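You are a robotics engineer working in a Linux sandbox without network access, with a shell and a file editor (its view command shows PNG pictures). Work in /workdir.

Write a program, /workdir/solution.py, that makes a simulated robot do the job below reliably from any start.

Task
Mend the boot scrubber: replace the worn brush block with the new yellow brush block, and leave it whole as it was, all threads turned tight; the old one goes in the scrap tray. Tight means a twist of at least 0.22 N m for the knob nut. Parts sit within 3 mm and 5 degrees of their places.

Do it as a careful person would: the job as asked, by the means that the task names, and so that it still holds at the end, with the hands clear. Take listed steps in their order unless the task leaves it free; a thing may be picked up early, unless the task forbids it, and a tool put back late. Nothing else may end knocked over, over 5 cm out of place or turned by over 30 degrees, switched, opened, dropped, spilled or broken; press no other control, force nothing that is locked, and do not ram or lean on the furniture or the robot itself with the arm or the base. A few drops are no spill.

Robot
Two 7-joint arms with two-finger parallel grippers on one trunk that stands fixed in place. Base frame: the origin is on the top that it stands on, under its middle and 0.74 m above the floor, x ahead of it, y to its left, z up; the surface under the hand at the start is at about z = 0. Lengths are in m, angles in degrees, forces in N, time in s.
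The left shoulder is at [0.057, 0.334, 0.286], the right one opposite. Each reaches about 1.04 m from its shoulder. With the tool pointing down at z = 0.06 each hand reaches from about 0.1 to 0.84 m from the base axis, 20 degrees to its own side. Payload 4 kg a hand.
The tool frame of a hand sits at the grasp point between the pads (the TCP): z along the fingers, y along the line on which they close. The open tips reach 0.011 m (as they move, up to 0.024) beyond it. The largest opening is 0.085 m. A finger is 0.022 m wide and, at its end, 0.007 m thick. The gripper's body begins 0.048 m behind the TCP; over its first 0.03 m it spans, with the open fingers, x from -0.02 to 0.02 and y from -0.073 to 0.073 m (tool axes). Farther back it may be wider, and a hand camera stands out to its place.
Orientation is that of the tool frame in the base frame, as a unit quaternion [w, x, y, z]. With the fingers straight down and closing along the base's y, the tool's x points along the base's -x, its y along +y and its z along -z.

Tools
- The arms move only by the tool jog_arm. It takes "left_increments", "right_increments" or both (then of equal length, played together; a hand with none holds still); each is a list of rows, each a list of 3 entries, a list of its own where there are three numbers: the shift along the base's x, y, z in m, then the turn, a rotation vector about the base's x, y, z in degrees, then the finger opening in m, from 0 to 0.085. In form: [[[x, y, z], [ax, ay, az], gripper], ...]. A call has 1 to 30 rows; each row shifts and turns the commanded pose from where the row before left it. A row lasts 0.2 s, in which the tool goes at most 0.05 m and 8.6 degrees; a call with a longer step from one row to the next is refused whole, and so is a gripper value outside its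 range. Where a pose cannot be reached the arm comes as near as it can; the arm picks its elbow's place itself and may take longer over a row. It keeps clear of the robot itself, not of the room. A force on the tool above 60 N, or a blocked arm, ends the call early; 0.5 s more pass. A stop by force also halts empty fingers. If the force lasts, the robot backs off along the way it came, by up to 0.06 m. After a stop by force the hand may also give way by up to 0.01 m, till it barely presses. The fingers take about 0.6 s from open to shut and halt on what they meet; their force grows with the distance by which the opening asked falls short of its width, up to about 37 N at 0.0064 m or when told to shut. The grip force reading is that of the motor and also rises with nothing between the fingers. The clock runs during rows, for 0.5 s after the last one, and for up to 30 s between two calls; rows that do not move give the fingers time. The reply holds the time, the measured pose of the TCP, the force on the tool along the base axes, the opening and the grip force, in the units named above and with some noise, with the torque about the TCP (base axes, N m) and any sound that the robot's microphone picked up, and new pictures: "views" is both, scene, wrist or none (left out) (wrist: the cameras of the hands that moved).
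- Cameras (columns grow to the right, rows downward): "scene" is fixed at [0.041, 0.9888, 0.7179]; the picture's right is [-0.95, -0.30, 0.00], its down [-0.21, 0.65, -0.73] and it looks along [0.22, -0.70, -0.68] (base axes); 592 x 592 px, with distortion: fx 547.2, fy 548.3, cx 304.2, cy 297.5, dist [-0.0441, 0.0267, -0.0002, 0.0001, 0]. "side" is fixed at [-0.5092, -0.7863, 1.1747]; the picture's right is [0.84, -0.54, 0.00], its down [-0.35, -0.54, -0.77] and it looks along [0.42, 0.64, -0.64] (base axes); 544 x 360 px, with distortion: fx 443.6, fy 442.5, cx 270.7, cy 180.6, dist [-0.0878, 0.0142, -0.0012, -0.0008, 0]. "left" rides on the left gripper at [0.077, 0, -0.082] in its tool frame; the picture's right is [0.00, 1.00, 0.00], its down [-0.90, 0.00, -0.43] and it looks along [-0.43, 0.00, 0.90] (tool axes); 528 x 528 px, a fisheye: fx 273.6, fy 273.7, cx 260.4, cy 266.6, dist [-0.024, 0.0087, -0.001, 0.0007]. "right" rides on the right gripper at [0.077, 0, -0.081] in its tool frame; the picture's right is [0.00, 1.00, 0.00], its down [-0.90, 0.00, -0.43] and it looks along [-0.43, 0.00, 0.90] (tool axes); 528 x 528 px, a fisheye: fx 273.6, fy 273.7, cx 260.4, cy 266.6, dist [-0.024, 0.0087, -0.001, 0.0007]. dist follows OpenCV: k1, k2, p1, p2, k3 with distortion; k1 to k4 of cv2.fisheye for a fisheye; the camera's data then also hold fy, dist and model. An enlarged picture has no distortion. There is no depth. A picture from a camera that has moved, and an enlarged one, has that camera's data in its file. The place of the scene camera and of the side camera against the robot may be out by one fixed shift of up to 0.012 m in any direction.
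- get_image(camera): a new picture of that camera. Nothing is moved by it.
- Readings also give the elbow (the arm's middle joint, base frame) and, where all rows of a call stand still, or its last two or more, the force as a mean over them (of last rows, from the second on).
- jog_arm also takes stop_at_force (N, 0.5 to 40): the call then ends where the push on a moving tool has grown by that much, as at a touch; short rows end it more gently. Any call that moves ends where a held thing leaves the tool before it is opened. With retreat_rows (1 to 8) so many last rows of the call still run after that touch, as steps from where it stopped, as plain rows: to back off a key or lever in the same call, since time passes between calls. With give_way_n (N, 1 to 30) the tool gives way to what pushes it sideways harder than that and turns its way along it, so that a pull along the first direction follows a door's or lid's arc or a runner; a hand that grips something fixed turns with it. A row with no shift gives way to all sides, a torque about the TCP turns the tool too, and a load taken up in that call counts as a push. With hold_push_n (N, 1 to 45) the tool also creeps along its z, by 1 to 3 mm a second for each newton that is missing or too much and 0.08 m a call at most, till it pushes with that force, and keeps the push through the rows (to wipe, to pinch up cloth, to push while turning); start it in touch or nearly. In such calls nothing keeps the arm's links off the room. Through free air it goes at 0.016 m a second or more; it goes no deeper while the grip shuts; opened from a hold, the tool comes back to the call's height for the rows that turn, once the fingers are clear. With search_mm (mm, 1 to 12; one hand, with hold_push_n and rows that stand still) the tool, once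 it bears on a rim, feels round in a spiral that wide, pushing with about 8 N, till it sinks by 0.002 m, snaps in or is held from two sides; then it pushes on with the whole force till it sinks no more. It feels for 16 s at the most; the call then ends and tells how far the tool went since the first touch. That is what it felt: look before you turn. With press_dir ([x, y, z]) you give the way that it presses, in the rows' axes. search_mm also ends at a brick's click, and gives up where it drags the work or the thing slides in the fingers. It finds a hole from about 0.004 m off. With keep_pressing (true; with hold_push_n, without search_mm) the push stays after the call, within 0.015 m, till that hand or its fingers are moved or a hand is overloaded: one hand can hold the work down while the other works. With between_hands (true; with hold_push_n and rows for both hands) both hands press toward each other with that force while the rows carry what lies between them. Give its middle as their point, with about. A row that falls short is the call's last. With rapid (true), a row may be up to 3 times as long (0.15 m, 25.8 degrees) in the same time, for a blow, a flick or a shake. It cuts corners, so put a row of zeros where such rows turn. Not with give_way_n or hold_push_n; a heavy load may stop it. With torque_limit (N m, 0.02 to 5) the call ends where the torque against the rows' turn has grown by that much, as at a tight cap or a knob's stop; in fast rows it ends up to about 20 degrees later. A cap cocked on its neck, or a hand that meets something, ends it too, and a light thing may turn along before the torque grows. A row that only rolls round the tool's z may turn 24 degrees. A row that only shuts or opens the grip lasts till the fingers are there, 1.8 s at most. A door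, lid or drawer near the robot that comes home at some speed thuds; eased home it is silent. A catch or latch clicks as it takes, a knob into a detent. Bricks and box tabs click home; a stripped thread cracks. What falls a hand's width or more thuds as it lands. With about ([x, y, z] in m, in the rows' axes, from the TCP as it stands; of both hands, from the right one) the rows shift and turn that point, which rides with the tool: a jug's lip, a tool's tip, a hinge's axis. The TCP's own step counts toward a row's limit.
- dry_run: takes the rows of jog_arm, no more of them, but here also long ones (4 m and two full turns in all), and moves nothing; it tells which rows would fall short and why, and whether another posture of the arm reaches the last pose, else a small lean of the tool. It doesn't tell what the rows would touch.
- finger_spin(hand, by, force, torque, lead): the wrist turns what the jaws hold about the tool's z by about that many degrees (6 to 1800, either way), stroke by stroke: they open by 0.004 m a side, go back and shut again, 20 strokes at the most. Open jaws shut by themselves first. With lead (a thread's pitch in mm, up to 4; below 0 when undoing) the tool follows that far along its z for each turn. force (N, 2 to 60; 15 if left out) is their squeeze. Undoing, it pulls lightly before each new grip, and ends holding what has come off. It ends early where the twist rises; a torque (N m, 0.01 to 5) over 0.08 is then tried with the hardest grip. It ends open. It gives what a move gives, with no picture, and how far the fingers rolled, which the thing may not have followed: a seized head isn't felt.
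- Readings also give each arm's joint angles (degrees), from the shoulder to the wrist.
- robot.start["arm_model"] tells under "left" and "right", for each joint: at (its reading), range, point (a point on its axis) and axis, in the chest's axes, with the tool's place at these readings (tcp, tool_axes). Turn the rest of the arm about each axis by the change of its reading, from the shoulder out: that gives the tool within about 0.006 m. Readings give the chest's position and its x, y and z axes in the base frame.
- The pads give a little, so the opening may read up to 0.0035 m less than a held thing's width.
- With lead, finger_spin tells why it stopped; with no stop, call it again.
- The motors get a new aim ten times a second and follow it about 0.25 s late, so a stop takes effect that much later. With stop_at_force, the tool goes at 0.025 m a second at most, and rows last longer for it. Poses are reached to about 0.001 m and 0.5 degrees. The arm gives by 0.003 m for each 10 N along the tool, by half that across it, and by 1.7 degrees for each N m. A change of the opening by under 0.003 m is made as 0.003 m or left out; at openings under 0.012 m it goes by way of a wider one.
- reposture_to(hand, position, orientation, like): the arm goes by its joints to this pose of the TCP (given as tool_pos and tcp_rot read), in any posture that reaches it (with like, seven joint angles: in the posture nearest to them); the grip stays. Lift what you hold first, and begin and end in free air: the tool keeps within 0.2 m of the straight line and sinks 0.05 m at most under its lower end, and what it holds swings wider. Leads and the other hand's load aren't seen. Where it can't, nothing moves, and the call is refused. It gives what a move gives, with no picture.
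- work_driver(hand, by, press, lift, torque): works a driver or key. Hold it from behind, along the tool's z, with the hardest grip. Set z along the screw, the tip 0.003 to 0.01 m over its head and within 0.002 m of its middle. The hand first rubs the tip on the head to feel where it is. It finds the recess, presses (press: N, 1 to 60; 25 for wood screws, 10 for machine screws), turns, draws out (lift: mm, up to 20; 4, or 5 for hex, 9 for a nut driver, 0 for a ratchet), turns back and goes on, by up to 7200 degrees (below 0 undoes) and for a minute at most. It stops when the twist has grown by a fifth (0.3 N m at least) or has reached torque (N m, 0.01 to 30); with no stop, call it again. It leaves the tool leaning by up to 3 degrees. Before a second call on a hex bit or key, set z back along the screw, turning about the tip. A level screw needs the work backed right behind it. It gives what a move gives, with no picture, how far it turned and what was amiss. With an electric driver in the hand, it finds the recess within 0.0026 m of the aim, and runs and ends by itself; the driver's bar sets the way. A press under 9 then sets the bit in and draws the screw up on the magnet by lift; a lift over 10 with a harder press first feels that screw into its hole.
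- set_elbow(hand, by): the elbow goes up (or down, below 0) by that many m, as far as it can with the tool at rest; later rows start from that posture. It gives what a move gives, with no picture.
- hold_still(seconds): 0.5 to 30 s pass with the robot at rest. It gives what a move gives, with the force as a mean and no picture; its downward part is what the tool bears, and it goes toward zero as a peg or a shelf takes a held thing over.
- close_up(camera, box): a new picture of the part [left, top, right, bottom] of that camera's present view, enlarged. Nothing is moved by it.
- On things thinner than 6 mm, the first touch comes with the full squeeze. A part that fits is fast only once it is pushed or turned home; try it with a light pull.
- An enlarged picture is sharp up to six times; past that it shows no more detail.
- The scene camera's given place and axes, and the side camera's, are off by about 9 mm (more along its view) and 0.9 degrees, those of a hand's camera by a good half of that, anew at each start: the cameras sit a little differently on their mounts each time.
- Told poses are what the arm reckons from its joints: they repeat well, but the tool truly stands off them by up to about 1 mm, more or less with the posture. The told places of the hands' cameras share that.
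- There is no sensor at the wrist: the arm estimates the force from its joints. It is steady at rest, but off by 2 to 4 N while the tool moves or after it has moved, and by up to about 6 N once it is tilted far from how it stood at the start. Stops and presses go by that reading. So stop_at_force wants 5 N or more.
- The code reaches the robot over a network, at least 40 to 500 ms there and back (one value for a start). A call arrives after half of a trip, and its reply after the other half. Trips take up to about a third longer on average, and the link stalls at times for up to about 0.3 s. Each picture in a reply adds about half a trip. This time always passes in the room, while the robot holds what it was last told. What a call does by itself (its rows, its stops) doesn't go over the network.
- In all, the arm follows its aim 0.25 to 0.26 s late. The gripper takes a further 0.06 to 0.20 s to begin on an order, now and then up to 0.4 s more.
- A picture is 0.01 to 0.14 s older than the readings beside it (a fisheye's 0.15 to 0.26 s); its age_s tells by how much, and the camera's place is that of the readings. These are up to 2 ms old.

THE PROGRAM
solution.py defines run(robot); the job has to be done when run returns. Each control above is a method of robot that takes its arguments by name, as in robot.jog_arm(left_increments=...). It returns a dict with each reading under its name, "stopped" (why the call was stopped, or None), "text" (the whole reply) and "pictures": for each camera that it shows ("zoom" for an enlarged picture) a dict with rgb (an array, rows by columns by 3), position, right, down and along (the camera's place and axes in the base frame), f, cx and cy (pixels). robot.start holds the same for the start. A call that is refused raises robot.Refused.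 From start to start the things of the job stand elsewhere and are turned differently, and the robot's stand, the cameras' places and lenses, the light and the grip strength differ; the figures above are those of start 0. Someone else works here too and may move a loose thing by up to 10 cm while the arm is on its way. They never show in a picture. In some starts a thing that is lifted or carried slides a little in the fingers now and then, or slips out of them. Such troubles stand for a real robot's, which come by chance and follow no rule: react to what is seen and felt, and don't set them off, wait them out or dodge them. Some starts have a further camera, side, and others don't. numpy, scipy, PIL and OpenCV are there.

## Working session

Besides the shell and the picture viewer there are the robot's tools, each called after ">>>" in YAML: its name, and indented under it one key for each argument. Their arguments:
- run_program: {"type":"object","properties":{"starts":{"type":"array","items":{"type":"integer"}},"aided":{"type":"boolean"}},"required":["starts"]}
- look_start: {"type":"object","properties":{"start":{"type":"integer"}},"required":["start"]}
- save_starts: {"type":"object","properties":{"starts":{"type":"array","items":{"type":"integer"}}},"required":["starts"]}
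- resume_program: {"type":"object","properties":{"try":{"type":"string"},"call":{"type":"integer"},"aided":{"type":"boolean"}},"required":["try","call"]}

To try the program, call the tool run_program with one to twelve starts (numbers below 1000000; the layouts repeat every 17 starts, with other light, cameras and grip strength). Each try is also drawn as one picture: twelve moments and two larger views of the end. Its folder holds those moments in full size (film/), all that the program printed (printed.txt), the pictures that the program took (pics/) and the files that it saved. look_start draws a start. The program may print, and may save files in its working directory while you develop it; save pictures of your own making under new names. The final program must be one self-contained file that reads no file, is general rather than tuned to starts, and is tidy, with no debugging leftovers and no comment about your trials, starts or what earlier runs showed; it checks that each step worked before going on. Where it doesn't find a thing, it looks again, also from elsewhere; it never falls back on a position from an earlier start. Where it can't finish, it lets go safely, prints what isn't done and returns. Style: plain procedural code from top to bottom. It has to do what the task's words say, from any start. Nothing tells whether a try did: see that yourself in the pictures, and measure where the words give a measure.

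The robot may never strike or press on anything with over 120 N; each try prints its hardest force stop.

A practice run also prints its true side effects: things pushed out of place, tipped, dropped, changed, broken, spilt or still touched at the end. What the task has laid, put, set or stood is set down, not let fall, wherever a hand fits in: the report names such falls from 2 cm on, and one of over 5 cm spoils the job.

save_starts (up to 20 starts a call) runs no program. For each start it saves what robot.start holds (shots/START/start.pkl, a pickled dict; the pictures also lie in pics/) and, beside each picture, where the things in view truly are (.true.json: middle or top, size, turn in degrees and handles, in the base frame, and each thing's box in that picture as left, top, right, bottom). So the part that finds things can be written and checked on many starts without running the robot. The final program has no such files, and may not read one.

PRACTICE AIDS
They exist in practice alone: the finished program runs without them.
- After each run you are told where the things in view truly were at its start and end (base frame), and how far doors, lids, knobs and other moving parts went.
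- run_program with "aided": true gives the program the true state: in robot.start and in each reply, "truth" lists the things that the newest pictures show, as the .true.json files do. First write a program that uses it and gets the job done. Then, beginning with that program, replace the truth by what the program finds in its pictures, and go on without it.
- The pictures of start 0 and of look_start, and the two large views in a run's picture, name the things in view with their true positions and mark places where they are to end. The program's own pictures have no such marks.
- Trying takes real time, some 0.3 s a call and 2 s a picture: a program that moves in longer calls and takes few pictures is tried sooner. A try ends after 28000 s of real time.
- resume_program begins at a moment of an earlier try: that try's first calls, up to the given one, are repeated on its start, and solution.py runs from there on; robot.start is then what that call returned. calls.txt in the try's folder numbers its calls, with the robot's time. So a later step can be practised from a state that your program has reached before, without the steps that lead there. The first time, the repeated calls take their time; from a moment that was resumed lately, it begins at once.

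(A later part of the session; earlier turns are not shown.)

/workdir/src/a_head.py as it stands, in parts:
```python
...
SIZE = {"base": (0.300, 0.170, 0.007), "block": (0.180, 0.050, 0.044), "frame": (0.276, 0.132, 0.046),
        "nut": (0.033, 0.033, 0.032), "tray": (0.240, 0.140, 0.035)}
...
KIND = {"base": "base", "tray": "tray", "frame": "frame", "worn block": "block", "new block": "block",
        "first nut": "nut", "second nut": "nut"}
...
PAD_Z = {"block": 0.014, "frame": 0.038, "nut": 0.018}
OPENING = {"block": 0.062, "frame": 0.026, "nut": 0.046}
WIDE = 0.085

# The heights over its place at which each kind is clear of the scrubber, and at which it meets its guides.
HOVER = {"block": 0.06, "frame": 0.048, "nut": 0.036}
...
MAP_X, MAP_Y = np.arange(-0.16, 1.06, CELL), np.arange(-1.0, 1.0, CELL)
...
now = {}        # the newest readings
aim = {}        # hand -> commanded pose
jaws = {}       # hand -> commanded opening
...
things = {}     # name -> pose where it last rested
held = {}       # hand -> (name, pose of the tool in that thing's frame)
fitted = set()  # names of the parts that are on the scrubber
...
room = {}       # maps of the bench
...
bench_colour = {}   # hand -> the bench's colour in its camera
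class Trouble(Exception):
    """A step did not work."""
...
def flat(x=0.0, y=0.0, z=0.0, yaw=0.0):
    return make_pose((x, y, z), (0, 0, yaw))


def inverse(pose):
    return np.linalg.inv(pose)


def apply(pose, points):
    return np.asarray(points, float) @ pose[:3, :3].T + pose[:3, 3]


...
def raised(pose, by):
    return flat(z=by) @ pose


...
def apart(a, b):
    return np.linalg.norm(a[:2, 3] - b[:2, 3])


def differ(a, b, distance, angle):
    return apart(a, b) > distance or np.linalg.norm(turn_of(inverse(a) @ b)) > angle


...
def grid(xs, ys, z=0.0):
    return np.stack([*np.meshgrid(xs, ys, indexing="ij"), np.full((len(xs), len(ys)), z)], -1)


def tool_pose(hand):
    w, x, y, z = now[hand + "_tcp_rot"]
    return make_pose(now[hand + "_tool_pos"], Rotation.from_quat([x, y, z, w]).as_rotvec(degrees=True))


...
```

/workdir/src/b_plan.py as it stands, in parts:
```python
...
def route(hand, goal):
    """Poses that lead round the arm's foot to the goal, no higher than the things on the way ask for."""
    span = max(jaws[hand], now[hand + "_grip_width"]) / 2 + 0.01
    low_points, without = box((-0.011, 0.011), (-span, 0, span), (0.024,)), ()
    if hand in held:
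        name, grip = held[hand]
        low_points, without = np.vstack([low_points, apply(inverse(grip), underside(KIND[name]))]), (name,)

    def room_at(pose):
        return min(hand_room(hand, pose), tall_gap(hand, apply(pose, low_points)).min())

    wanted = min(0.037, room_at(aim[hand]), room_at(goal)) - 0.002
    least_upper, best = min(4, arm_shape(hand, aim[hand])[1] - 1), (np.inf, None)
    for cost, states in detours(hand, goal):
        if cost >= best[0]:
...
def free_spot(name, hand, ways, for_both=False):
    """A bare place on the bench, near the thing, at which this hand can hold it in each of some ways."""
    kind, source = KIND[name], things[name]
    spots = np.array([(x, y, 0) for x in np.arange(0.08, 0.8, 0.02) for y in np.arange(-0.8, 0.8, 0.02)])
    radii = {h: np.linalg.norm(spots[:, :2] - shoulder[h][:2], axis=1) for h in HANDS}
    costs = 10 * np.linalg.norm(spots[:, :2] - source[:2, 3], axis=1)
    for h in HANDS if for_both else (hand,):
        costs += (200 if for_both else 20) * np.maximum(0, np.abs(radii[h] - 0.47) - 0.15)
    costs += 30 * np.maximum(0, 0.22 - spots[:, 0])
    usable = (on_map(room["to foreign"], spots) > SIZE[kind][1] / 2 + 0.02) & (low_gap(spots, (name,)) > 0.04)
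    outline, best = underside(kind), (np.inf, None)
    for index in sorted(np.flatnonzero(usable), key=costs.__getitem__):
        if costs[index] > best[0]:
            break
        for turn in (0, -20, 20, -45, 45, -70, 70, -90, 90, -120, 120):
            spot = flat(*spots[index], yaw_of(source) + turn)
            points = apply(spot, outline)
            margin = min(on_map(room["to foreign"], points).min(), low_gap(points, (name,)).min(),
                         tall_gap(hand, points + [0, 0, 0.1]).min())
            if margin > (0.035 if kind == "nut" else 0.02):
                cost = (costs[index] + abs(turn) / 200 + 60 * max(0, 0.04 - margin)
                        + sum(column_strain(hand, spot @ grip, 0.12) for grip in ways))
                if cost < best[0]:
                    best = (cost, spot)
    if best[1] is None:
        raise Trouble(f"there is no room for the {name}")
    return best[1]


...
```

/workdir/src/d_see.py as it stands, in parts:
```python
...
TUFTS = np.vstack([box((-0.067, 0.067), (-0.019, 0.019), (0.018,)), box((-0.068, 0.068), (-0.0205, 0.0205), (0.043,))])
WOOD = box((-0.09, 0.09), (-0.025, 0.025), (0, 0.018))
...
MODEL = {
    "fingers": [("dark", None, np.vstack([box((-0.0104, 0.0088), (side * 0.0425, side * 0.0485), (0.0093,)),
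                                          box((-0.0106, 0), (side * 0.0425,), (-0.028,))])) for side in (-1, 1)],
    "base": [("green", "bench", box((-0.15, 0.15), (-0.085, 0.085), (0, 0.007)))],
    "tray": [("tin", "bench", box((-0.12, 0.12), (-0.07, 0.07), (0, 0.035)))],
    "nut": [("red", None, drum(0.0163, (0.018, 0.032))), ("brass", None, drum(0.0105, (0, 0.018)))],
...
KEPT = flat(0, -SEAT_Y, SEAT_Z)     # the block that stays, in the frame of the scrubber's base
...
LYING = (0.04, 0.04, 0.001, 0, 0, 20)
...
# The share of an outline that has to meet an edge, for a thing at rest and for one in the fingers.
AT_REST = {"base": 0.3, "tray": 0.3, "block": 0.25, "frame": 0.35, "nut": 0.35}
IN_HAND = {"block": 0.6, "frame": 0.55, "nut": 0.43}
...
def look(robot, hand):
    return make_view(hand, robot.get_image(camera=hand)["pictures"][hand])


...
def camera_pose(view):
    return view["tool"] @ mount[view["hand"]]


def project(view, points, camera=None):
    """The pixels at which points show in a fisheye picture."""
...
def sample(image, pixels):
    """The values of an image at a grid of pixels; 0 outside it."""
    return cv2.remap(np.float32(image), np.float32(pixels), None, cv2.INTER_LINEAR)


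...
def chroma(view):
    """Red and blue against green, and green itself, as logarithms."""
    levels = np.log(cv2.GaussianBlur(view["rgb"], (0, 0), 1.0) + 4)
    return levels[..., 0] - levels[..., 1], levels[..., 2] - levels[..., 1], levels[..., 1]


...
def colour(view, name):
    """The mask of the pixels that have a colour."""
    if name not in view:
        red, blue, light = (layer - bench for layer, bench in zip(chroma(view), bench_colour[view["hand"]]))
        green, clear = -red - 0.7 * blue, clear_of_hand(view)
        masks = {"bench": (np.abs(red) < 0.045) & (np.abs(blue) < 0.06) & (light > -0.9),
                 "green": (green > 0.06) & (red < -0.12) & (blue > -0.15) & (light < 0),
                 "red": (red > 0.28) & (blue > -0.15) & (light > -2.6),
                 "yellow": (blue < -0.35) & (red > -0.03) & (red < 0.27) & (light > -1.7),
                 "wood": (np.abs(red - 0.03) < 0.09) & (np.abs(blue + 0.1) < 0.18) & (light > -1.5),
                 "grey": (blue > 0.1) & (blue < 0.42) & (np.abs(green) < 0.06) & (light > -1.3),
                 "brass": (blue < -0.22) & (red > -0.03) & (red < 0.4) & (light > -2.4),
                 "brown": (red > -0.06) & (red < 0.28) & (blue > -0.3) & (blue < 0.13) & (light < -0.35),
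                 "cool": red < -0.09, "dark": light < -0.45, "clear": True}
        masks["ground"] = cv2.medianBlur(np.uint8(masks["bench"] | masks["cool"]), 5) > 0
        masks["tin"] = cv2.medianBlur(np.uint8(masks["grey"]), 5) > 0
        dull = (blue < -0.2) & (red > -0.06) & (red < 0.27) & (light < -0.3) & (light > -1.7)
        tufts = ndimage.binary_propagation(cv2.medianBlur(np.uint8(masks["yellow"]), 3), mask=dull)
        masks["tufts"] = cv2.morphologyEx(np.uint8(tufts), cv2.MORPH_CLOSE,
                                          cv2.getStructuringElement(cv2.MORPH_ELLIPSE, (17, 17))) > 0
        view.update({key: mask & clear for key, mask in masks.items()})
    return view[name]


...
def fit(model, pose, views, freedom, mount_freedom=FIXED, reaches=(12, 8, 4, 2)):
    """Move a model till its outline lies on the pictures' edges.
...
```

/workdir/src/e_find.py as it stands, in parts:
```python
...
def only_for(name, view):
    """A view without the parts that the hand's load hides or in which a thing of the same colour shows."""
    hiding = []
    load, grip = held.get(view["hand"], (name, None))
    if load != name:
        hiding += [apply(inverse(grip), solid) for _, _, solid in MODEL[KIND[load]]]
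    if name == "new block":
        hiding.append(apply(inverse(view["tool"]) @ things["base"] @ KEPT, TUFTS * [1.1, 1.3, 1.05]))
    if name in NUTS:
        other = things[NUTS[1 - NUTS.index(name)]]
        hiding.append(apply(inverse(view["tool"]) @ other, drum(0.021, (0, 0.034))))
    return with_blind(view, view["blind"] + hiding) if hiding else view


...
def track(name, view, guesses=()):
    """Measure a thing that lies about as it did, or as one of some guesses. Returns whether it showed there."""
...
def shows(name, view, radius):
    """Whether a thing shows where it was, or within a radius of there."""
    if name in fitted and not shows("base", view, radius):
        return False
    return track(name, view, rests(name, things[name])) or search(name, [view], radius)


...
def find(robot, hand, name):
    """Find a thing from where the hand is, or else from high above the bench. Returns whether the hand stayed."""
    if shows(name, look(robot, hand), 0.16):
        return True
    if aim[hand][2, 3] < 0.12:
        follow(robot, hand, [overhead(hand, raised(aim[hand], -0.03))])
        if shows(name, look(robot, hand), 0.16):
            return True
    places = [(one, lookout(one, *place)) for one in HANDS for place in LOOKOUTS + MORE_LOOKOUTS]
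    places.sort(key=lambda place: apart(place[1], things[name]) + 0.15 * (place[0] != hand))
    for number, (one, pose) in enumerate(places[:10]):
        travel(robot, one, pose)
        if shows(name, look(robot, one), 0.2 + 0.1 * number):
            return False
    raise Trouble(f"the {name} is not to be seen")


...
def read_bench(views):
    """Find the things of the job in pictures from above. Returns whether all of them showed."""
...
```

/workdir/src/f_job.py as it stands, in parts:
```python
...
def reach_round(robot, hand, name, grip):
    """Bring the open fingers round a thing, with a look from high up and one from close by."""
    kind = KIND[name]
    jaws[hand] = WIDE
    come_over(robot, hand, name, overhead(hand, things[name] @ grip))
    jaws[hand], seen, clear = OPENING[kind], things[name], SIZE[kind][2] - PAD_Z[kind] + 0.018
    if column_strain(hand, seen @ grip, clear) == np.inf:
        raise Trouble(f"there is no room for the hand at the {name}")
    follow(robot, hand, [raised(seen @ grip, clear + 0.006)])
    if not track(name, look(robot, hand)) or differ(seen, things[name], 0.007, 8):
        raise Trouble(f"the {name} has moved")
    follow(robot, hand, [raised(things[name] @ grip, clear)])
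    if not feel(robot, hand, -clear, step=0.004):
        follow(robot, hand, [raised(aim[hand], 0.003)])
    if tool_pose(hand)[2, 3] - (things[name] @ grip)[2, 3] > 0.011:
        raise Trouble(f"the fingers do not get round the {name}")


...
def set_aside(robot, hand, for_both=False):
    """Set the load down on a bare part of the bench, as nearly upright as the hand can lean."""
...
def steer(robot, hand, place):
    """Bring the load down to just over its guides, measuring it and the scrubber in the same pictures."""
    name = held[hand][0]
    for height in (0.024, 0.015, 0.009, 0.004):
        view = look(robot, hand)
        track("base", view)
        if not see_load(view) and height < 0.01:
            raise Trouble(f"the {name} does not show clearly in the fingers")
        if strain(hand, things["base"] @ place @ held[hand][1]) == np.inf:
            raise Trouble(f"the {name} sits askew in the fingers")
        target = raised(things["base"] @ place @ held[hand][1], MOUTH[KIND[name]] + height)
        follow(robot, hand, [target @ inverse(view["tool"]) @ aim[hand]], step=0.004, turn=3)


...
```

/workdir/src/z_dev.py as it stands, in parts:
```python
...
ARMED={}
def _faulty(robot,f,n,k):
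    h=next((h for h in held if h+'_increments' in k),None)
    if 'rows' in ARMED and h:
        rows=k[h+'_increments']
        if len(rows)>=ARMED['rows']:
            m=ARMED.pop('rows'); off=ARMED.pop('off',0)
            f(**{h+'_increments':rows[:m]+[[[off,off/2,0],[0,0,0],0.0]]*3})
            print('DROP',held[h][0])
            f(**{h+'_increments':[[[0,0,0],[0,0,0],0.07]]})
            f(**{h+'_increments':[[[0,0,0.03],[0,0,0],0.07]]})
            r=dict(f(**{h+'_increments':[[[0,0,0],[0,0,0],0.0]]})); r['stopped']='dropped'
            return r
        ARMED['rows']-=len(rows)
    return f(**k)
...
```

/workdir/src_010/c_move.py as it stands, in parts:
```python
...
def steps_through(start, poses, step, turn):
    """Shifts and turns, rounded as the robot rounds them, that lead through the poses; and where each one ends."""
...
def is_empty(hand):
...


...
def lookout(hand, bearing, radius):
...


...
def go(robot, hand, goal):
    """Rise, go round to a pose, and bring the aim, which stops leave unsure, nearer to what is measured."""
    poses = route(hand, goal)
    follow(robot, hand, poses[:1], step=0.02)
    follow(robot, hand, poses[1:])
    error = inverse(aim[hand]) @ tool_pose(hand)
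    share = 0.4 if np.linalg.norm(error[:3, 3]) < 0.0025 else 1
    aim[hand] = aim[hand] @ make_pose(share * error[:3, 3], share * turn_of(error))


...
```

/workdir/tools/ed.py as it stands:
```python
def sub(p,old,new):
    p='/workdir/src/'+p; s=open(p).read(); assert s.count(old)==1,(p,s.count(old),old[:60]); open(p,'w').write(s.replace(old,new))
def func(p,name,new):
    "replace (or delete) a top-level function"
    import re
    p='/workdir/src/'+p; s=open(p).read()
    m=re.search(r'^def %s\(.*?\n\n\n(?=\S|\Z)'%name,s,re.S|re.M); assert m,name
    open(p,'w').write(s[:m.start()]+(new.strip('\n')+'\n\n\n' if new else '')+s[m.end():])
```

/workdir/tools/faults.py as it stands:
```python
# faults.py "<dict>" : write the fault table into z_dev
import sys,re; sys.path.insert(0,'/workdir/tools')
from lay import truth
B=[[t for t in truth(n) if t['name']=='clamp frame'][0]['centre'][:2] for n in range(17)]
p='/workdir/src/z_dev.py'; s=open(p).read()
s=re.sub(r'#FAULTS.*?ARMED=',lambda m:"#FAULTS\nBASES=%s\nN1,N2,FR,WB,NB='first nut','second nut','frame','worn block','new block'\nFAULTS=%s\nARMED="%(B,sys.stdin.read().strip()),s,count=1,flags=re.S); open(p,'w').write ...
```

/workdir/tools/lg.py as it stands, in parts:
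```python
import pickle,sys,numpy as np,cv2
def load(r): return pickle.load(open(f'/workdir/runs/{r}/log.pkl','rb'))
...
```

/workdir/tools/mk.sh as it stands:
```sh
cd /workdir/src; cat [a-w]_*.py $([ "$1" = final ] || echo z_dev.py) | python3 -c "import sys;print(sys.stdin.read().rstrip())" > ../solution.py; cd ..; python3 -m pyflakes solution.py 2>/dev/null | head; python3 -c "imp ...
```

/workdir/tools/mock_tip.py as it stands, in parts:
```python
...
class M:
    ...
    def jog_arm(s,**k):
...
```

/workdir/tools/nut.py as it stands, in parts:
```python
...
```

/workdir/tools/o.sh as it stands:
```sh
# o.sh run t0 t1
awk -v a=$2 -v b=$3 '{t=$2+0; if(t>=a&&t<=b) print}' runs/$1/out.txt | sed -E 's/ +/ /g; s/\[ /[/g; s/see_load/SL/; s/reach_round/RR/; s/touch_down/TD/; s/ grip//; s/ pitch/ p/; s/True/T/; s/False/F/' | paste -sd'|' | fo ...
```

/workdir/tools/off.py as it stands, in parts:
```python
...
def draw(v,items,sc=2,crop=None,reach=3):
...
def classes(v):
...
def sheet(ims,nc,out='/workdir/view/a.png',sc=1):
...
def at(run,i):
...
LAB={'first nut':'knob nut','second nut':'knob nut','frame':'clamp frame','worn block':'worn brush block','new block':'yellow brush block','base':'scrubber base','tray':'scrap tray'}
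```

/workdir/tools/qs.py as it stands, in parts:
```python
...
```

```bash
cd /workdir && bash tools/o.sh 017_start88 395 470; bash tools/o.sh 017_start88 850 920;  bash tools/o.sh 017_start96 545 640; python3 tools/nut.py 017_start88 'worn block' 395 470; python3 tools/nut.py 017_start78 'first nut' 945 990; python3 tools/qs.py 017 | cut -c1-250
```

```text
#194 404s track worn block F 0.23|At 404 s: the worn block has moved.|#204 432s track worn block F 0.23|At 432 s: the worn block has moved.|#214 458s track worn block T 0.43 z6 t0|#216 462s RR worn block left [0.26, -42.53, -29.96]
#458 878s comes_off F|At 885 s: there is no room for the hand at the first nut.|#471 903s RR first nut left [0.28, -0.12, -7.97]
#260 548s RR new block left [0.5, -20.42, -21.98]|#266 558s SL F q0.0 [-41.9 0.2 27.4] p 0.7|#268 565s SL F q0.0 [-41.9 0.2 27.4] p 0.6|#270 573s SL F q0.0 [-41.9 0.2 27.4] p 0.7|At 573 s: the new block does not show clearly in the fingers.|#276 593s TD 0.9|#290 628s RR new block right [0.35, 9.06, -0.03]|#296 636s SL F q0.0 [0.2 0.4 25.3] p 0.1
192 402 find [221, 269, 28] 0 72 | [221, 269, 29] 0 -108 [0.84, 0.51]
194 404 reach [221, 269, 28] 0 72 | [221, 269, 29] 0 -108 [0.23]
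202 430 find [222, 269, 28] 0 72 | [221, 269, 29] 0 -108 [0.74, 0.5]
204 432 reach [222, 269, 28] 0 72 | [221, 269, 29] 0 -108 [0.23]
212 456 find [221, 269, 28] 0 72 | [221, 269, 29] 0 -108 [0.72, 0.56]
214 458 reach [221, 269, 28] 0 72 | [221, 269, 29] 0 -108 [0.43]
400 951 find [221, 121, 16] 0 0 | [221, 121, 16] 0 -105 [0.92]
402 956 reach [221, 121, 16] 0 0 | [302, 140, 16] 0 -105 [0.92]
409 986 find [302, 141, 16] 0 0 | [302, 140, 16] 0 -105 [0.0, 0.89]
base  find 195 med 0.77 p10 0.59 0.35@96:453 0.4@96:439 0.51@72:415 0.52@00:464 0.53@00:466
base  steer 179 med 0.73 p10 0.5 0.29@78:268 0.3@78:266 0.31@78:264 0.32@96:270 0.35@96:442
frame  find 24 med 0.73 p10 0.68 0.68@72:218 0.68@77:194 0.68@78:214 0.68@78:277 0.68@80:206
frame  reach_round 12 med 0.83 p10 0.81 0.78@96:313 0.81@73:236 0.81@77:246 0.83@71:239 0.83@80:283
frame on find 23 med 0.69 p10 0.63 0.57@78:300 0.59@77:178 0.63@77:267 0.64@96:334 0.66@72:201
frame on reach_round 12 med 0.78 p10 0.73 0.72@93:179 0.73@73:221 0.73@77:180 0.73@78:200 0.75@84:205
new block  find 18 med 0.68 p10 0.48 0.48@77:216 0.54@96:256 0.57@80:245 0.62@73:276 0.62@78:252
new block  reach_round 14 med 0.66 p10 0.45 0.41@93:222 0.45@80:231 0.53@80:254 0.58@78:254 0.6@00:301
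new block on find 11 med 0.68 p10 0.55 0.53@72:261 0.55@00:322 0.59@73:299 0.64@77:239 0.64@93:267
nut  find 78 med 0.85 p10 0.19 0.19@77:378 0.22@73:94 0.51@72:92 0.63@80:167 0.64@72:104
nut  reach_round 31 med 0.87 p10 0.81 0.66@72:106 0.78@78:308 0.8@73:423 0.81@80:308 0.81@93:385
nut on find 102 med 0.83 p10 0.76 0.7@88:467 0.71@96:365 0.73@72:429 0.73@88:563 0.75@71:377
nut on reach_round 79 med 0.77 p10 0.71 0.68@71:100 0.69@78:333 0.69@85:23 0.7@72:433 0.7@85:454
nut on regrip 613 med 0.8 p10 0.72 0.62@84:36 0.63@96:490 0.64@93:373 0.65@84:71 0.65@93:348
tray  find 95 med 0.0 p10 0.0 0.13@84:308 0.13@84:327 0.14@84:265 0.15@84:267 0.16@84:308
worn block  find 142 med 0.09 p10 0.0 0.09@84:354 0.09@84:365 0.09@84:400 0.09@84:446 0.1@84:376
worn block  reach_round 3 med 0.95 p10 0.76 0.76@84:249 0.95@78:236 0.95@84:293
worn block on find 14 med 0.84 p10 0.51 0.5@88:202 0.51@88:192 0.56@88:212 0.71@00:279 0.77@93:197
worn block on reach_round 14 med 0.83 p10 0.23 0.23@88:194 0.23@88:204 0.43@88:214 0.72@71:194 0.72@85:197
```

```bash
cd /workdir && cat > /tmp/t12.py <<'E'
exec(open('/workdir/tools/off.py').read())
v=at('017_start88',194); ims=[draw(v,[(MODEL['block'],things['worn block'])],sc=1),classes(v)]
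for m in ('block','worn block'): print(m,fit(MODEL[m],things['worn block'],[v],LYING)[1])
px=project(v,apply(things['worn block'],[[x,0,0.018] for x in (-0.082,0.082)]+[[0,0.035,0],[0,-0.035,0]])); 
for p in px:
    if 0<p[0]<527 and 0<p[1]<527: print(p.round(),[round(float(l[int(p[1]),int(p[0])]-b),2) for l,b in zip(chroma(v),bench_colour[v['hand']])])
v=at('017_start96',270); ims+=[draw(v,[(MODEL['block'],v['tool']@inverse(held['left'][1]))],sc=1),classes(v)]
sheet(ims,4,sc=0.8)
E
python3 /tmp/t12.py;  python3 tools/qs.py 016 | grep tray;  python3 tools/qs.py 010 | grep tray;  python3 tools/lg.py 017_start96 556 574 yellow | cut -c1-250
```

```text
block 0.23174349399606142
worn block 0.20069866816961876
[272. 146.] [0.01, -0.01, -0.79]
[265. 315.] [0.08, -0.1, -1.68]
[318. 240.] [-0.04, -0.32, -0.7]
[215. 240.] [-0.21, 0.06, -1.0]
tray  find 11 med 0.9 p10 0.57 0.48@70:201 0.57@83:223 0.89@68:205 0.89@82:205 0.9@75:218
tray  find 11 med 0.91 p10 0.81 0.5@54:206 0.81@56:267 0.86@58:221 0.89@65:263 0.9@55:253
264 558.5 go {'left': 24} [0.2364, 0.2647, 0.0945] [0.2, 1.2, 0.1] 0.18 0.0501  [([0.291, 0.336, 0.029], -66.0, 0), ([0.218, 0.307, 0.086], 113.0, 4)]
267 565.2 steer {'left': 8} [0.2361, 0.2661, 0.0651] [0.2, 2.1, 1.8] 0.2 0.0501  [([0.291, 0.336, 0.029], -66.0, 0), ([0.217, 0.308, 0.056], 114.0, 4)]
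269 572.6 steer {'left': 3} [0.237, 0.2653, 0.0564] [0.3, 0.9, -1.1] 0.18 0.0501  [([0.291, 0.336, 0.029], -66.0, 0), ([0.218, 0.307, 0.048], 114.0, 4)]
```

View /workdir/view/a.png

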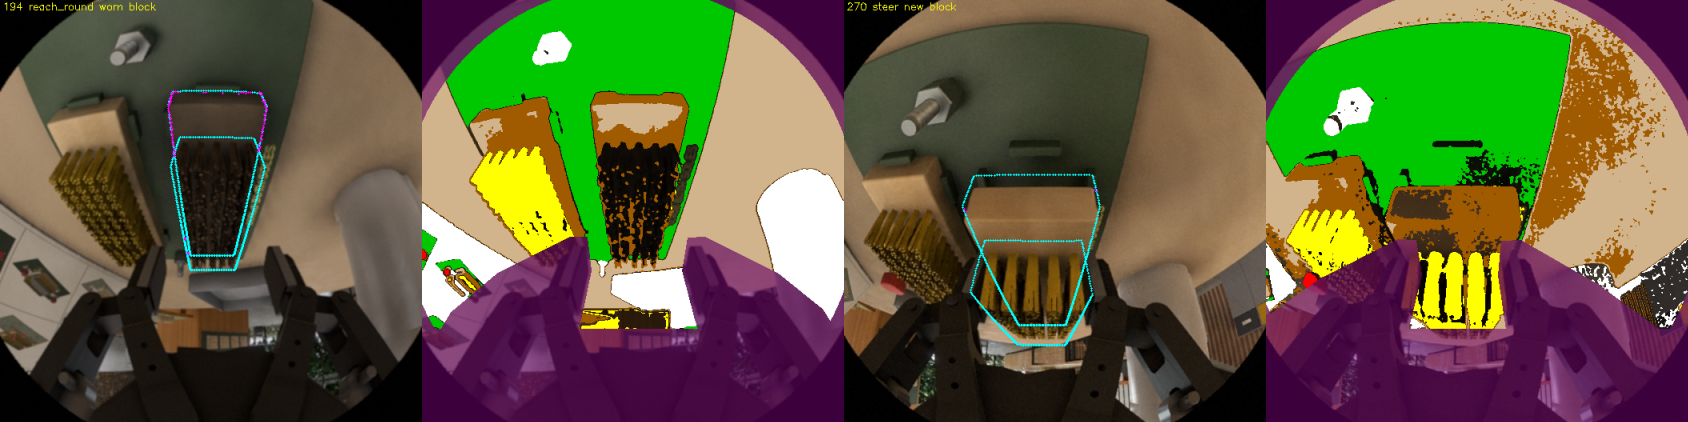

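```bash
cd /workdir && python3 - <<'E'
import sys; sys.path.insert(0,'tools')
from ed import *
func('c_move.py','follow','''
def check_load(hand, width):
    """Tell from the opening, and from what it was, whether a hand still holds its load as it did."""
    name, grip = held[hand]
    if is_empty(hand):
        raise Trouble(f"the {name} has slipped")
    if KIND[name] == "block" and now[hand + "_grip_width"] < BRISTLES < width:
        held[hand] = (name, raised(grip, SIZE["block"][2] - PAD_Z["block"]))
        raise Trouble(f"the {name} hangs by its bristles")


def follow(robot, hand, poses, step=0.03, turn=8.2, per_call=30, **limits):
    """Move through the poses. Returns whether it got to the end; only a move with limits may stop short."""
    steps = steps_through(aim[hand], poses, step, turn)
    for first in range(0, len(steps), per_call):
        part, width = steps[first:first + per_call], now[hand + "_grip_width"]
        rows = [[shift, spin, float(jaws[hand])] for shift, spin, _ in part]
        now.update(robot.jog_arm(**{hand + "_increments": rows}, **limits))
        fell_short = "short by" in now["text"]
        aim[hand] = tool_pose(hand) if now["stopped"] or fell_short else part[-1][2]
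        if hand in held:
            check_load(hand, width)
        if fell_short or now["stopped"] and not limits:
            raise Trouble(f"the {hand} hand stopped: {now['stopped'] or 'out of reach'}")
        if now["stopped"]:
            return False
    return True
''')
sub('c_move.py','''    follow(robot, hand, poses[1:])
''','''    follow(robot, hand, poses[1:], per_call=2 if hand in held else 30)    # A load is checked after each call.
''')
sub('a_head.py','''WIDE = 0.085
''','''WIDE = 0.085
BRISTLES = 0.047    # fingers that are shut farther on a block hold only its bristles
''')
sub('b_plan.py','''    """A bare place on the bench, near the thing, at which this hand can hold it in each of some ways."""
    kind, source = KIND[name], things[name]
''','''    """A bare place on the bench, near the hand, at which it can hold a thing in each of some ways."""
    kind, source = KIND[name], aim[hand] @ inverse(ways[0])
''')
sub('d_see.py','"tray": 0.3,','"tray": 0.42,')
sub('e_find.py','''    if name == "new block":
        hiding.append(apply(inverse(view["tool"]) @ things["base"] @ KEPT, TUFTS * [1.1, 1.3, 1.05]))
''','''    if KIND[name] == "block":
        kept = inverse(view["tool"]) @ things["base"] @ KEPT
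        hiding += [apply(kept, TUFTS * [1.1, 1.3, 1.05]), apply(kept, WOOD * [1.03, 1.1, 1])]
''')
sub('e_find.py','''    places = [(one, lookout(one, *place))''','''    if hand in held:
        set_aside(robot, hand)
    places = [(one, lookout(one, *place))''')
sub('e_find.py','''or else from high above the bench. Returns''','''or else, empty-handed, from high up. Returns''')
sub('f_job.py','''    if not track(name, look(robot, hand)) or differ(seen, things[name], 0.007, 8):
''','''    view = look(robot, hand)
    if not (track(name, view) or name in fitted and track("base", view)) or differ(seen, things[name], 0.007, 8):
''')
E
cat > tools/reg.py <<'E'
# survey regression on logged pictures
exec(open('/workdir/tools/off.py').read())
_fit=fit; Q=[]
def fit(*a,**k):
    r=_fit(*a,**k); Q.append((a[0],r[1])); return r
o=[]
for r in sorted(sum([glob.glob('/workdir/runs/%s*'%a) for a in sys.argv[1:]],[])):
    r=r.split('/')[-1]; Q.clear(); room['to tall']=np.zeros((len(MAP_X),len(MAP_Y)))
    L=load(r); idx=[i for i,e in enumerate(L) if 'pics' in e][:9]; V=[at(r,i) for i in idx][:8]; things.clear(); fitted.clear(); held.clear(); room['to tall']=np.zeros((len(MAP_X),len(MAP_Y)))
    ok=read_bench(V); T=sum([v['truth'] or [] for v in V],[]); s=r.split('start')[1]+('' if ok else ' FAIL')
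    for n in ('base','tray','new block'):
        if n in things:
            d=min(np.linalg.norm(np.array(t.get('centre',t.get('top'))[:2])-things[n][:2,3]) for t in T if t['name']==LAB[n]) if T else 0
            s+=' %d'%(100*max(q for m,q in Q if m is MODEL[n]))+('(%dmm)'%(d*1000) if d>0.005 else '')
    o.append(s)
print(' | '.join(o))
E
(python3 tools/reg.py 008 009 > /tmp/r1.txt 2>&1 &) ; python3 tools/reg.py 010 016 017; cat /tmp/r1.txt
```

```text
Traceback (most recent call last):
  File "/workdir/tools/reg.py", line 14, in <module>
    s+=' %d'%(100*max(q for m,q in Q if m is MODEL[n]))+('(%dmm)'%(d*1000) if d>0.005 else '')
                  ~~~^^^^^^^^^^^^^^^^^^^^^^^^^^^^^^^^^
ValueError: max() iterable argument is emptyTraceback (most recent call last):
  File "/workdir/tools/reg.py", line 14, in <module>
    s+=' %d'%(100*max(q for m,q in Q if m is MODEL[n]))+('(%dmm)'%(d*1000) if d>0.005 else '')
                  ~~~^^^^^^^^^^^^^^^^^^^^^^^^^^^^^^^^^
ValueError: max() iterable argument is empty
```

```bash
cd /workdir && sed -i 's/if m is MODEL\[n\]/if m[0][0]==MODEL[n][0][0]/' tools/reg.py; (timeout 560 python3 tools/reg.py 008 009 > /tmp/r1.txt 2>&1 &) ; timeout 560 python3 tools/reg.py 010 016 017; cat /tmp/r1.txt | tail -3
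```

```text
51 79 85 39(8mm) | 52 76 93 83 | 53 74 84 41 | 54 80 86 43 | 55 76 89(5mm) 79 | 56 85 91 50 | 57 78 85(5mm) 55 | 58 71(5mm) 89 48 | 61 71 91 79 | 63 73 94 40 | 65 70 86 55 | 67 75 89 53 | 68 80 85 67(5mm) | 69 78 94 66 | 70 76 86 59 | 71 80 89(5mm) 43 | 75 70(7mm) 87 51 | 76 74 78 72 | 77 72 92 83 | 79 80 87 64 | 81 81 95 58 | 82 72 85(5mm) 57 | 83 82 82(6mm) 70 | 84 79 91 91 | 100 78 54 94 | 71 79 88(5mm) 43 | 72 76 89(5mm) 54 | 73 81 91 65 | 77 71 93 89 | 78 69 60(5mm) 84 | 80 72 91 55 | 84 78 88 88 | 85 82 42 60 | 88 81 81 46 | 93 71 79 72(7mm) | 96 76 61(5mm) 51(5mm)
    red, blue, light = (layer - bench for layer, bench in zip(chroma(view), bench_colour[view["hand"]]))
                                                                            ~~~~~~~~~~~~^^^^^^^^^^^^^^
KeyError: 'right'
```

```bash
cd /workdir && cat > /tmp/t12.py <<'E'
exec(open('/workdir/tools/off.py').read())
ims=[]
for r in ('017_start85','017_start100','017_start78','017_start96'):
    L=load(r); idx=[i for i,e in enumerate(L) if 'pics' in e][:9]; V=[at(r,i) for i in idx][:8]; P=things['tray']
    V.sort(key=lambda v:apart(camera_pose(v),P)); print(r,[(v['hand'][0],round(fit(MODEL['tray'],P,[v],LYING)[1],2)) for v in V[:4]])
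    for v in V[:2]:
        px=project(v,apply(P,grid(np.linspace(-.1,.1,9),np.linspace(-.05,.05,9),0.004))); print('  ',[np.percentile(sample(l-b,px),[10,50,90]).round(2).tolist() for l,b in zip(chroma(v),bench_colour[v['hand']])])
    if len(ims)<4: v=V[0]; ims+=[draw(v,[(MODEL['tray'],P)],sc=1),classes(v)]
sheet(ims,4,sc=0.8)
E
python3 /tmp/t12.py
```

```text
017_start85 [('l', np.float64(0.46)), ('l', np.float64(0.14)), ('r', np.float64(0.0)), ('l', np.float64(0.86))]
   [[-0.14, -0.14, -0.13], [0.23, 0.24, 0.25], [-0.36, -0.23, -0.15]]
   [[-0.15, -0.14, -0.12], [0.24, 0.25, 0.27], [-0.43, -0.29, -0.17]]
017_start100 [('l', np.float64(0.53)), ('l', np.float64(0.8)), ('r', np.float64(0.0)), ('l', np.float64(0.45))]
   [[-0.18, -0.16, -0.15], [0.24, 0.26, 0.27], [-0.35, -0.2, -0.11]]
   [[-0.19, -0.17, -0.16], [0.25, 0.26, 0.28], [-0.32, -0.17, -0.1]]
017_start78 [('r', np.float64(0.67)), ('l', np.float64(0.76)), ('l', np.float64(0.38)), ('l', np.float64(0.78))]
   [[-0.17, -0.16, -0.14], [0.23, 0.25, 0.27], [-0.32, -0.14, -0.06]]
   [[-0.16, -0.14, -0.13], [0.22, 0.23, 0.25], [-0.51, -0.31, -0.2]]
017_start96 [('l', np.float64(0.24)), ('l', np.float64(0.57)), ('r', np.float64(0.0)), ('l', np.float64(0.72))]
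   [[-0.15, -0.15, -0.14], [0.25, 0.26, 0.28], [-0.32, -0.2, -0.13]]
   [[-0.17, -0.16, -0.15], [0.25, 0.27, 0.29], [-0.42, -0.21, -0.16]]
```

View /workdir/view/a.png

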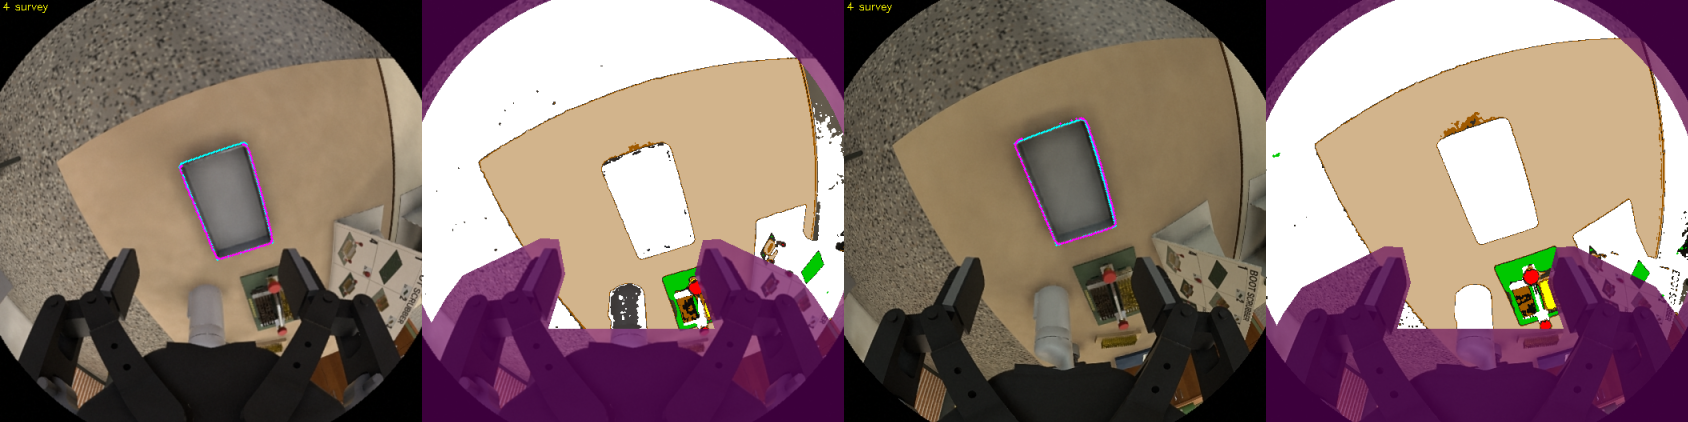

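```bash
cd /workdir && python3 - <<'E'
import sys; sys.path.insert(0,'tools')
from ed import *
sub('d_see.py','[("tin", "bench", box','[("tin", None, box')
sub('d_see.py','"tray": 0.42,','"tray": 0.5,')
E
python3 /tmp/t12.py | grep start; cat > /tmp/t13.py <<'E'
exec(open('/workdir/tools/off.py').read())
o=[]
for r in sorted(sum([glob.glob('/workdir/runs/%s*'%a) for a in ('010','016','017')],[])):
    r=r.split('/')[-1]; L=load(r)
    for i,e in enumerate(L):
        if 'pics' in e and e.get('q') and e['q'][0][0]=='tray' and 'find' in e['stack']:
            v=at(r,i); q=fit(MODEL['tray'],things['tray'],[only_for('tray',v)],LYING)[1]; o.append('%s:%d'%(r.split('start')[1],q*100))
            if q<0.5: print(r,i,shows('tray',v,0.16),things['tray'][:2,3],shows('tray',v,0.3),things['tray'][:2,3])
            break
print(*o)
E
(timeout 560 python3 tools/reg.py 017 > /tmp/r1.txt 2>&1 &) ; python3 /tmp/t13.py; sleep 30; cat /tmp/r1.txt
```

```text
017_start85 [('l', np.float64(0.74)), ('l', np.float64(0.65)), ('r', np.float64(0.0)), ('l', np.float64(0.86))]
017_start100 [('l', np.float64(0.54)), ('l', np.float64(0.86)), ('r', np.float64(0.0)), ('l', np.float64(0.56))]
017_start78 [('r', np.float64(0.67)), ('l', np.float64(0.8)), ('l', np.float64(0.55)), ('l', np.float64(0.77))]
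017_start96 [('l', np.float64(0.55)), ('l', np.float64(0.82)), ('r', np.float64(0.0)), ('l', np.float64(0.72))]
017_start84 230 False [0.26 0.29] False [0.26 0.29]
017_start96 246 False [0.31 0.64] False [0.31 0.64]
51:91 52:91 53:91 54:77 55:90 56:91 57:91 58:90 61:91 63:91 65:89 68:92 69:92 70:93 71:97 75:90 76:90 77:89 79:90 81:92 82:90 83:76 100:90 71:97 72:91 73:92 77:91 78:89 80:91 84:0 85:92 88:78 93:90 96:22
```

```bash
cd /workdir && cat > /tmp/t12.py <<'E'
exec(open('/workdir/tools/off.py').read())
v=at('017_start96',246); P=things['tray']; ims=[draw(v,[(MODEL['tray'],P)],sc=1),classes(only_for('tray',v))]
v=at('017_start100',4); P=fit(MODEL['tray'],flat(0.21,0.645,0,90),[at('017_start100',22) and v],LYING)[0]; ims+=[draw(v,[(MODEL['tray'],P)],sc=3,crop=(528,528))]
sheet(ims,3,sc=0.9)
E
python3 /tmp/t12.py; bash tools/o.sh 017_start96 480 525
```

```text
#240 502s RR worn block left [0.28, -28.37, -29.96]|#246 516s track tray T 0.43 z0 t0|#248 523s TD 4.8
```

View /workdir/view/a.png

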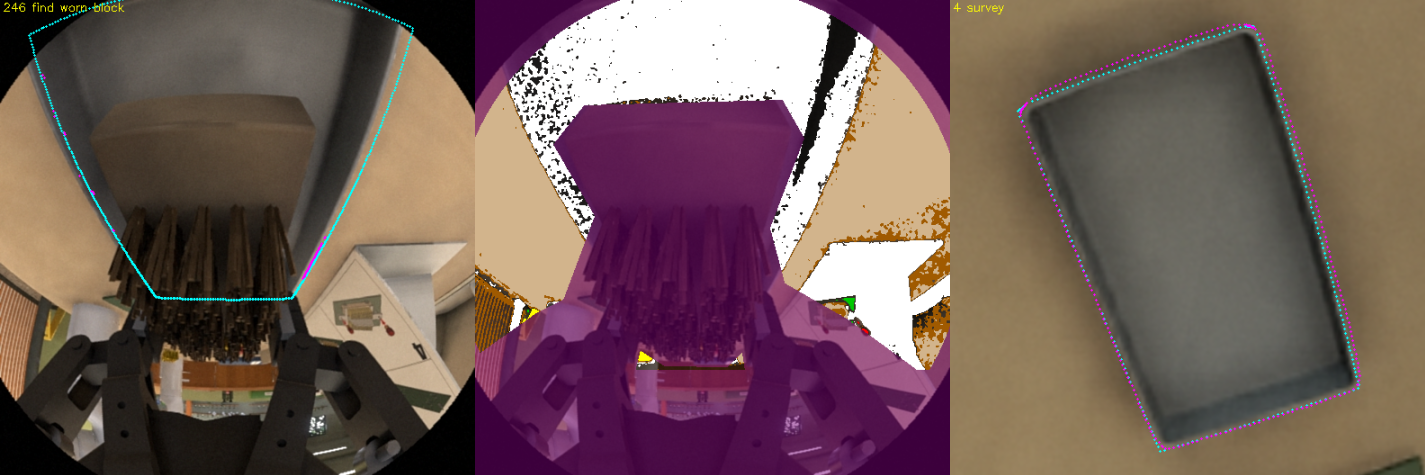

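```bash
cd /workdir && cat > /tmp/t14.py <<'E'
exec(open('/workdir/tools/off.py').read())
v=at('017_start96',246); r,b,l=[x-y for x,y in zip(chroma(v),bench_colour[v['hand']])]
for x,y in ((70,100),(400,60),(385,130),(250,40),(430,60)):
    s=np.s_[y-4:y+5,x-4:x+5]; print(x,y,[round(float(a[s].mean()),2) for a in (r,b,l,-r-.7*b)])
E
python3 /tmp/t14.py; python3 - <<'E'
import sys; sys.path.insert(0,'tools')
from ed import *
sub('d_see.py','''        masks["tin"] = cv2.medianBlur(np.uint8(masks["grey"]), 5) > 0''','''        masks["tin"] = cv2.medianBlur(np.uint8((blue > 0.13) & (blue < 0.5) & (np.abs(green) < 0.09)), 5) > 0''')
E
(timeout 560 python3 tools/reg.py 017 > /tmp/r1.txt 2>&1 &) ; python3 /tmp/t13.py; sleep 45; cat /tmp/r1.txt
```

```text
70 100 [-0.16, 0.3, -0.98, -0.05]
400 60 [-0.13, 0.23, -1.52, -0.03]
385 130 [-0.15, 0.26, -1.31, -0.02]
250 40 [-0.14, 0.25, -0.4, -0.03]
430 60 [-0.13, 0.25, -0.82, -0.05]
017_start84 230 False [0.26 0.29] False [0.26 0.29]
51:92 52:91 53:91 54:78 55:91 56:91 57:91 58:94 61:88 63:93 65:90 68:87 69:91 70:94 71:96 75:92 76:91 77:92 79:90 81:91 82:89 83:89 100:87 71:96 72:91 73:91 77:91 78:90 80:91 84:2 85:91 88:88 93:91 96:91
100 78 87 94 | 71 79 87(5mm) 43 | 72 76 88(7mm) 54 | 73 81 91 65 | 77 71 93 89 | 78 69 92(6mm) 84 | 80 72 92 55 | 84 78 93(5mm) 88 | 85 82 82 60 | 88 81 67 46 | 93 71 88 72(7mm) | 96 76 88 51(5mm)
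```

```bash
cd /workdir && python3 - <<'E'
import sys; sys.path.insert(0,'tools')
from ed import *
sub('z_dev.py','''    if 'rows' in ARMED and h:
''','''    if ARMED.get('off')=='b' and h:
        ARMED.clear(); print('DROP to bristles',held[h][0])
        f(**{h+'_increments':[[[0,0,0],[0,0,0],0.06]]}); f(**{h+'_increments':[[[0,0,0],[0,0,0],0.0]]})
    if 'rows' in ARMED and h:
''')
E
python3 tools/faults.py <<< "{1:{(WB,False):(1,'b')},2:{(NB,False):(1,'b')},7:{(WB,False):(1,'b'),(NB,False):(1,'b')},6:{(N1,False):(1,0.004)},14:{(N2,False):(1,0.003)}}" && bash tools/mk.sh && timeout 500 python3 tools/mock.py 8 14 16 11:1 | cut -c1-300
```

```text
1439 solution.py
== 8 cpu26 t906 top0.08 S r 0 195|S l 0 210|frame l r0.41 l0 a0|worn r r0.27 l0 a0|new b l r0.71 l-22 a-4|At 405 s: the left hand has no free way.|new b l r0.71 l0 a0|frame l r0.40 l0 a0|OK|
== 14 cpu23 t904 top0.11 S r 0 210|S l 0 195|frame r r0.48 l0 a0|worn l r0.30 l-15 a-2|new b l r0.53 l-15 a-2|frame r r0.38 l0 a0|OK|
== 16 cpu20 t856 top0.08 S r 0 210|S l 0 210|frame l r0.39 l0 a0|worn r r0.31 l0 a0|new b l r0.65 l0 a0|frame l r0.39 l0 a0|OK|
== 11:1 cpu15 t1075 top0.08 S l -22 120|first l r0.30 l-22 a4|MV first [0.41 0.46]|S r 0 210|MV secon [0.29 0.09]|frame r r0.68 l0 a0|MV frame [ 0.43 -0.08]|worn l r0.28 l-30 a-5|MV tray [0.29 0.73]|worn l r0.53 l0 a0|new b r r0.40 l-8 a39|MV new b [ 0.15 -0.06]|new b r r0.29 l0 a0|frame r r0.45 l0 
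```

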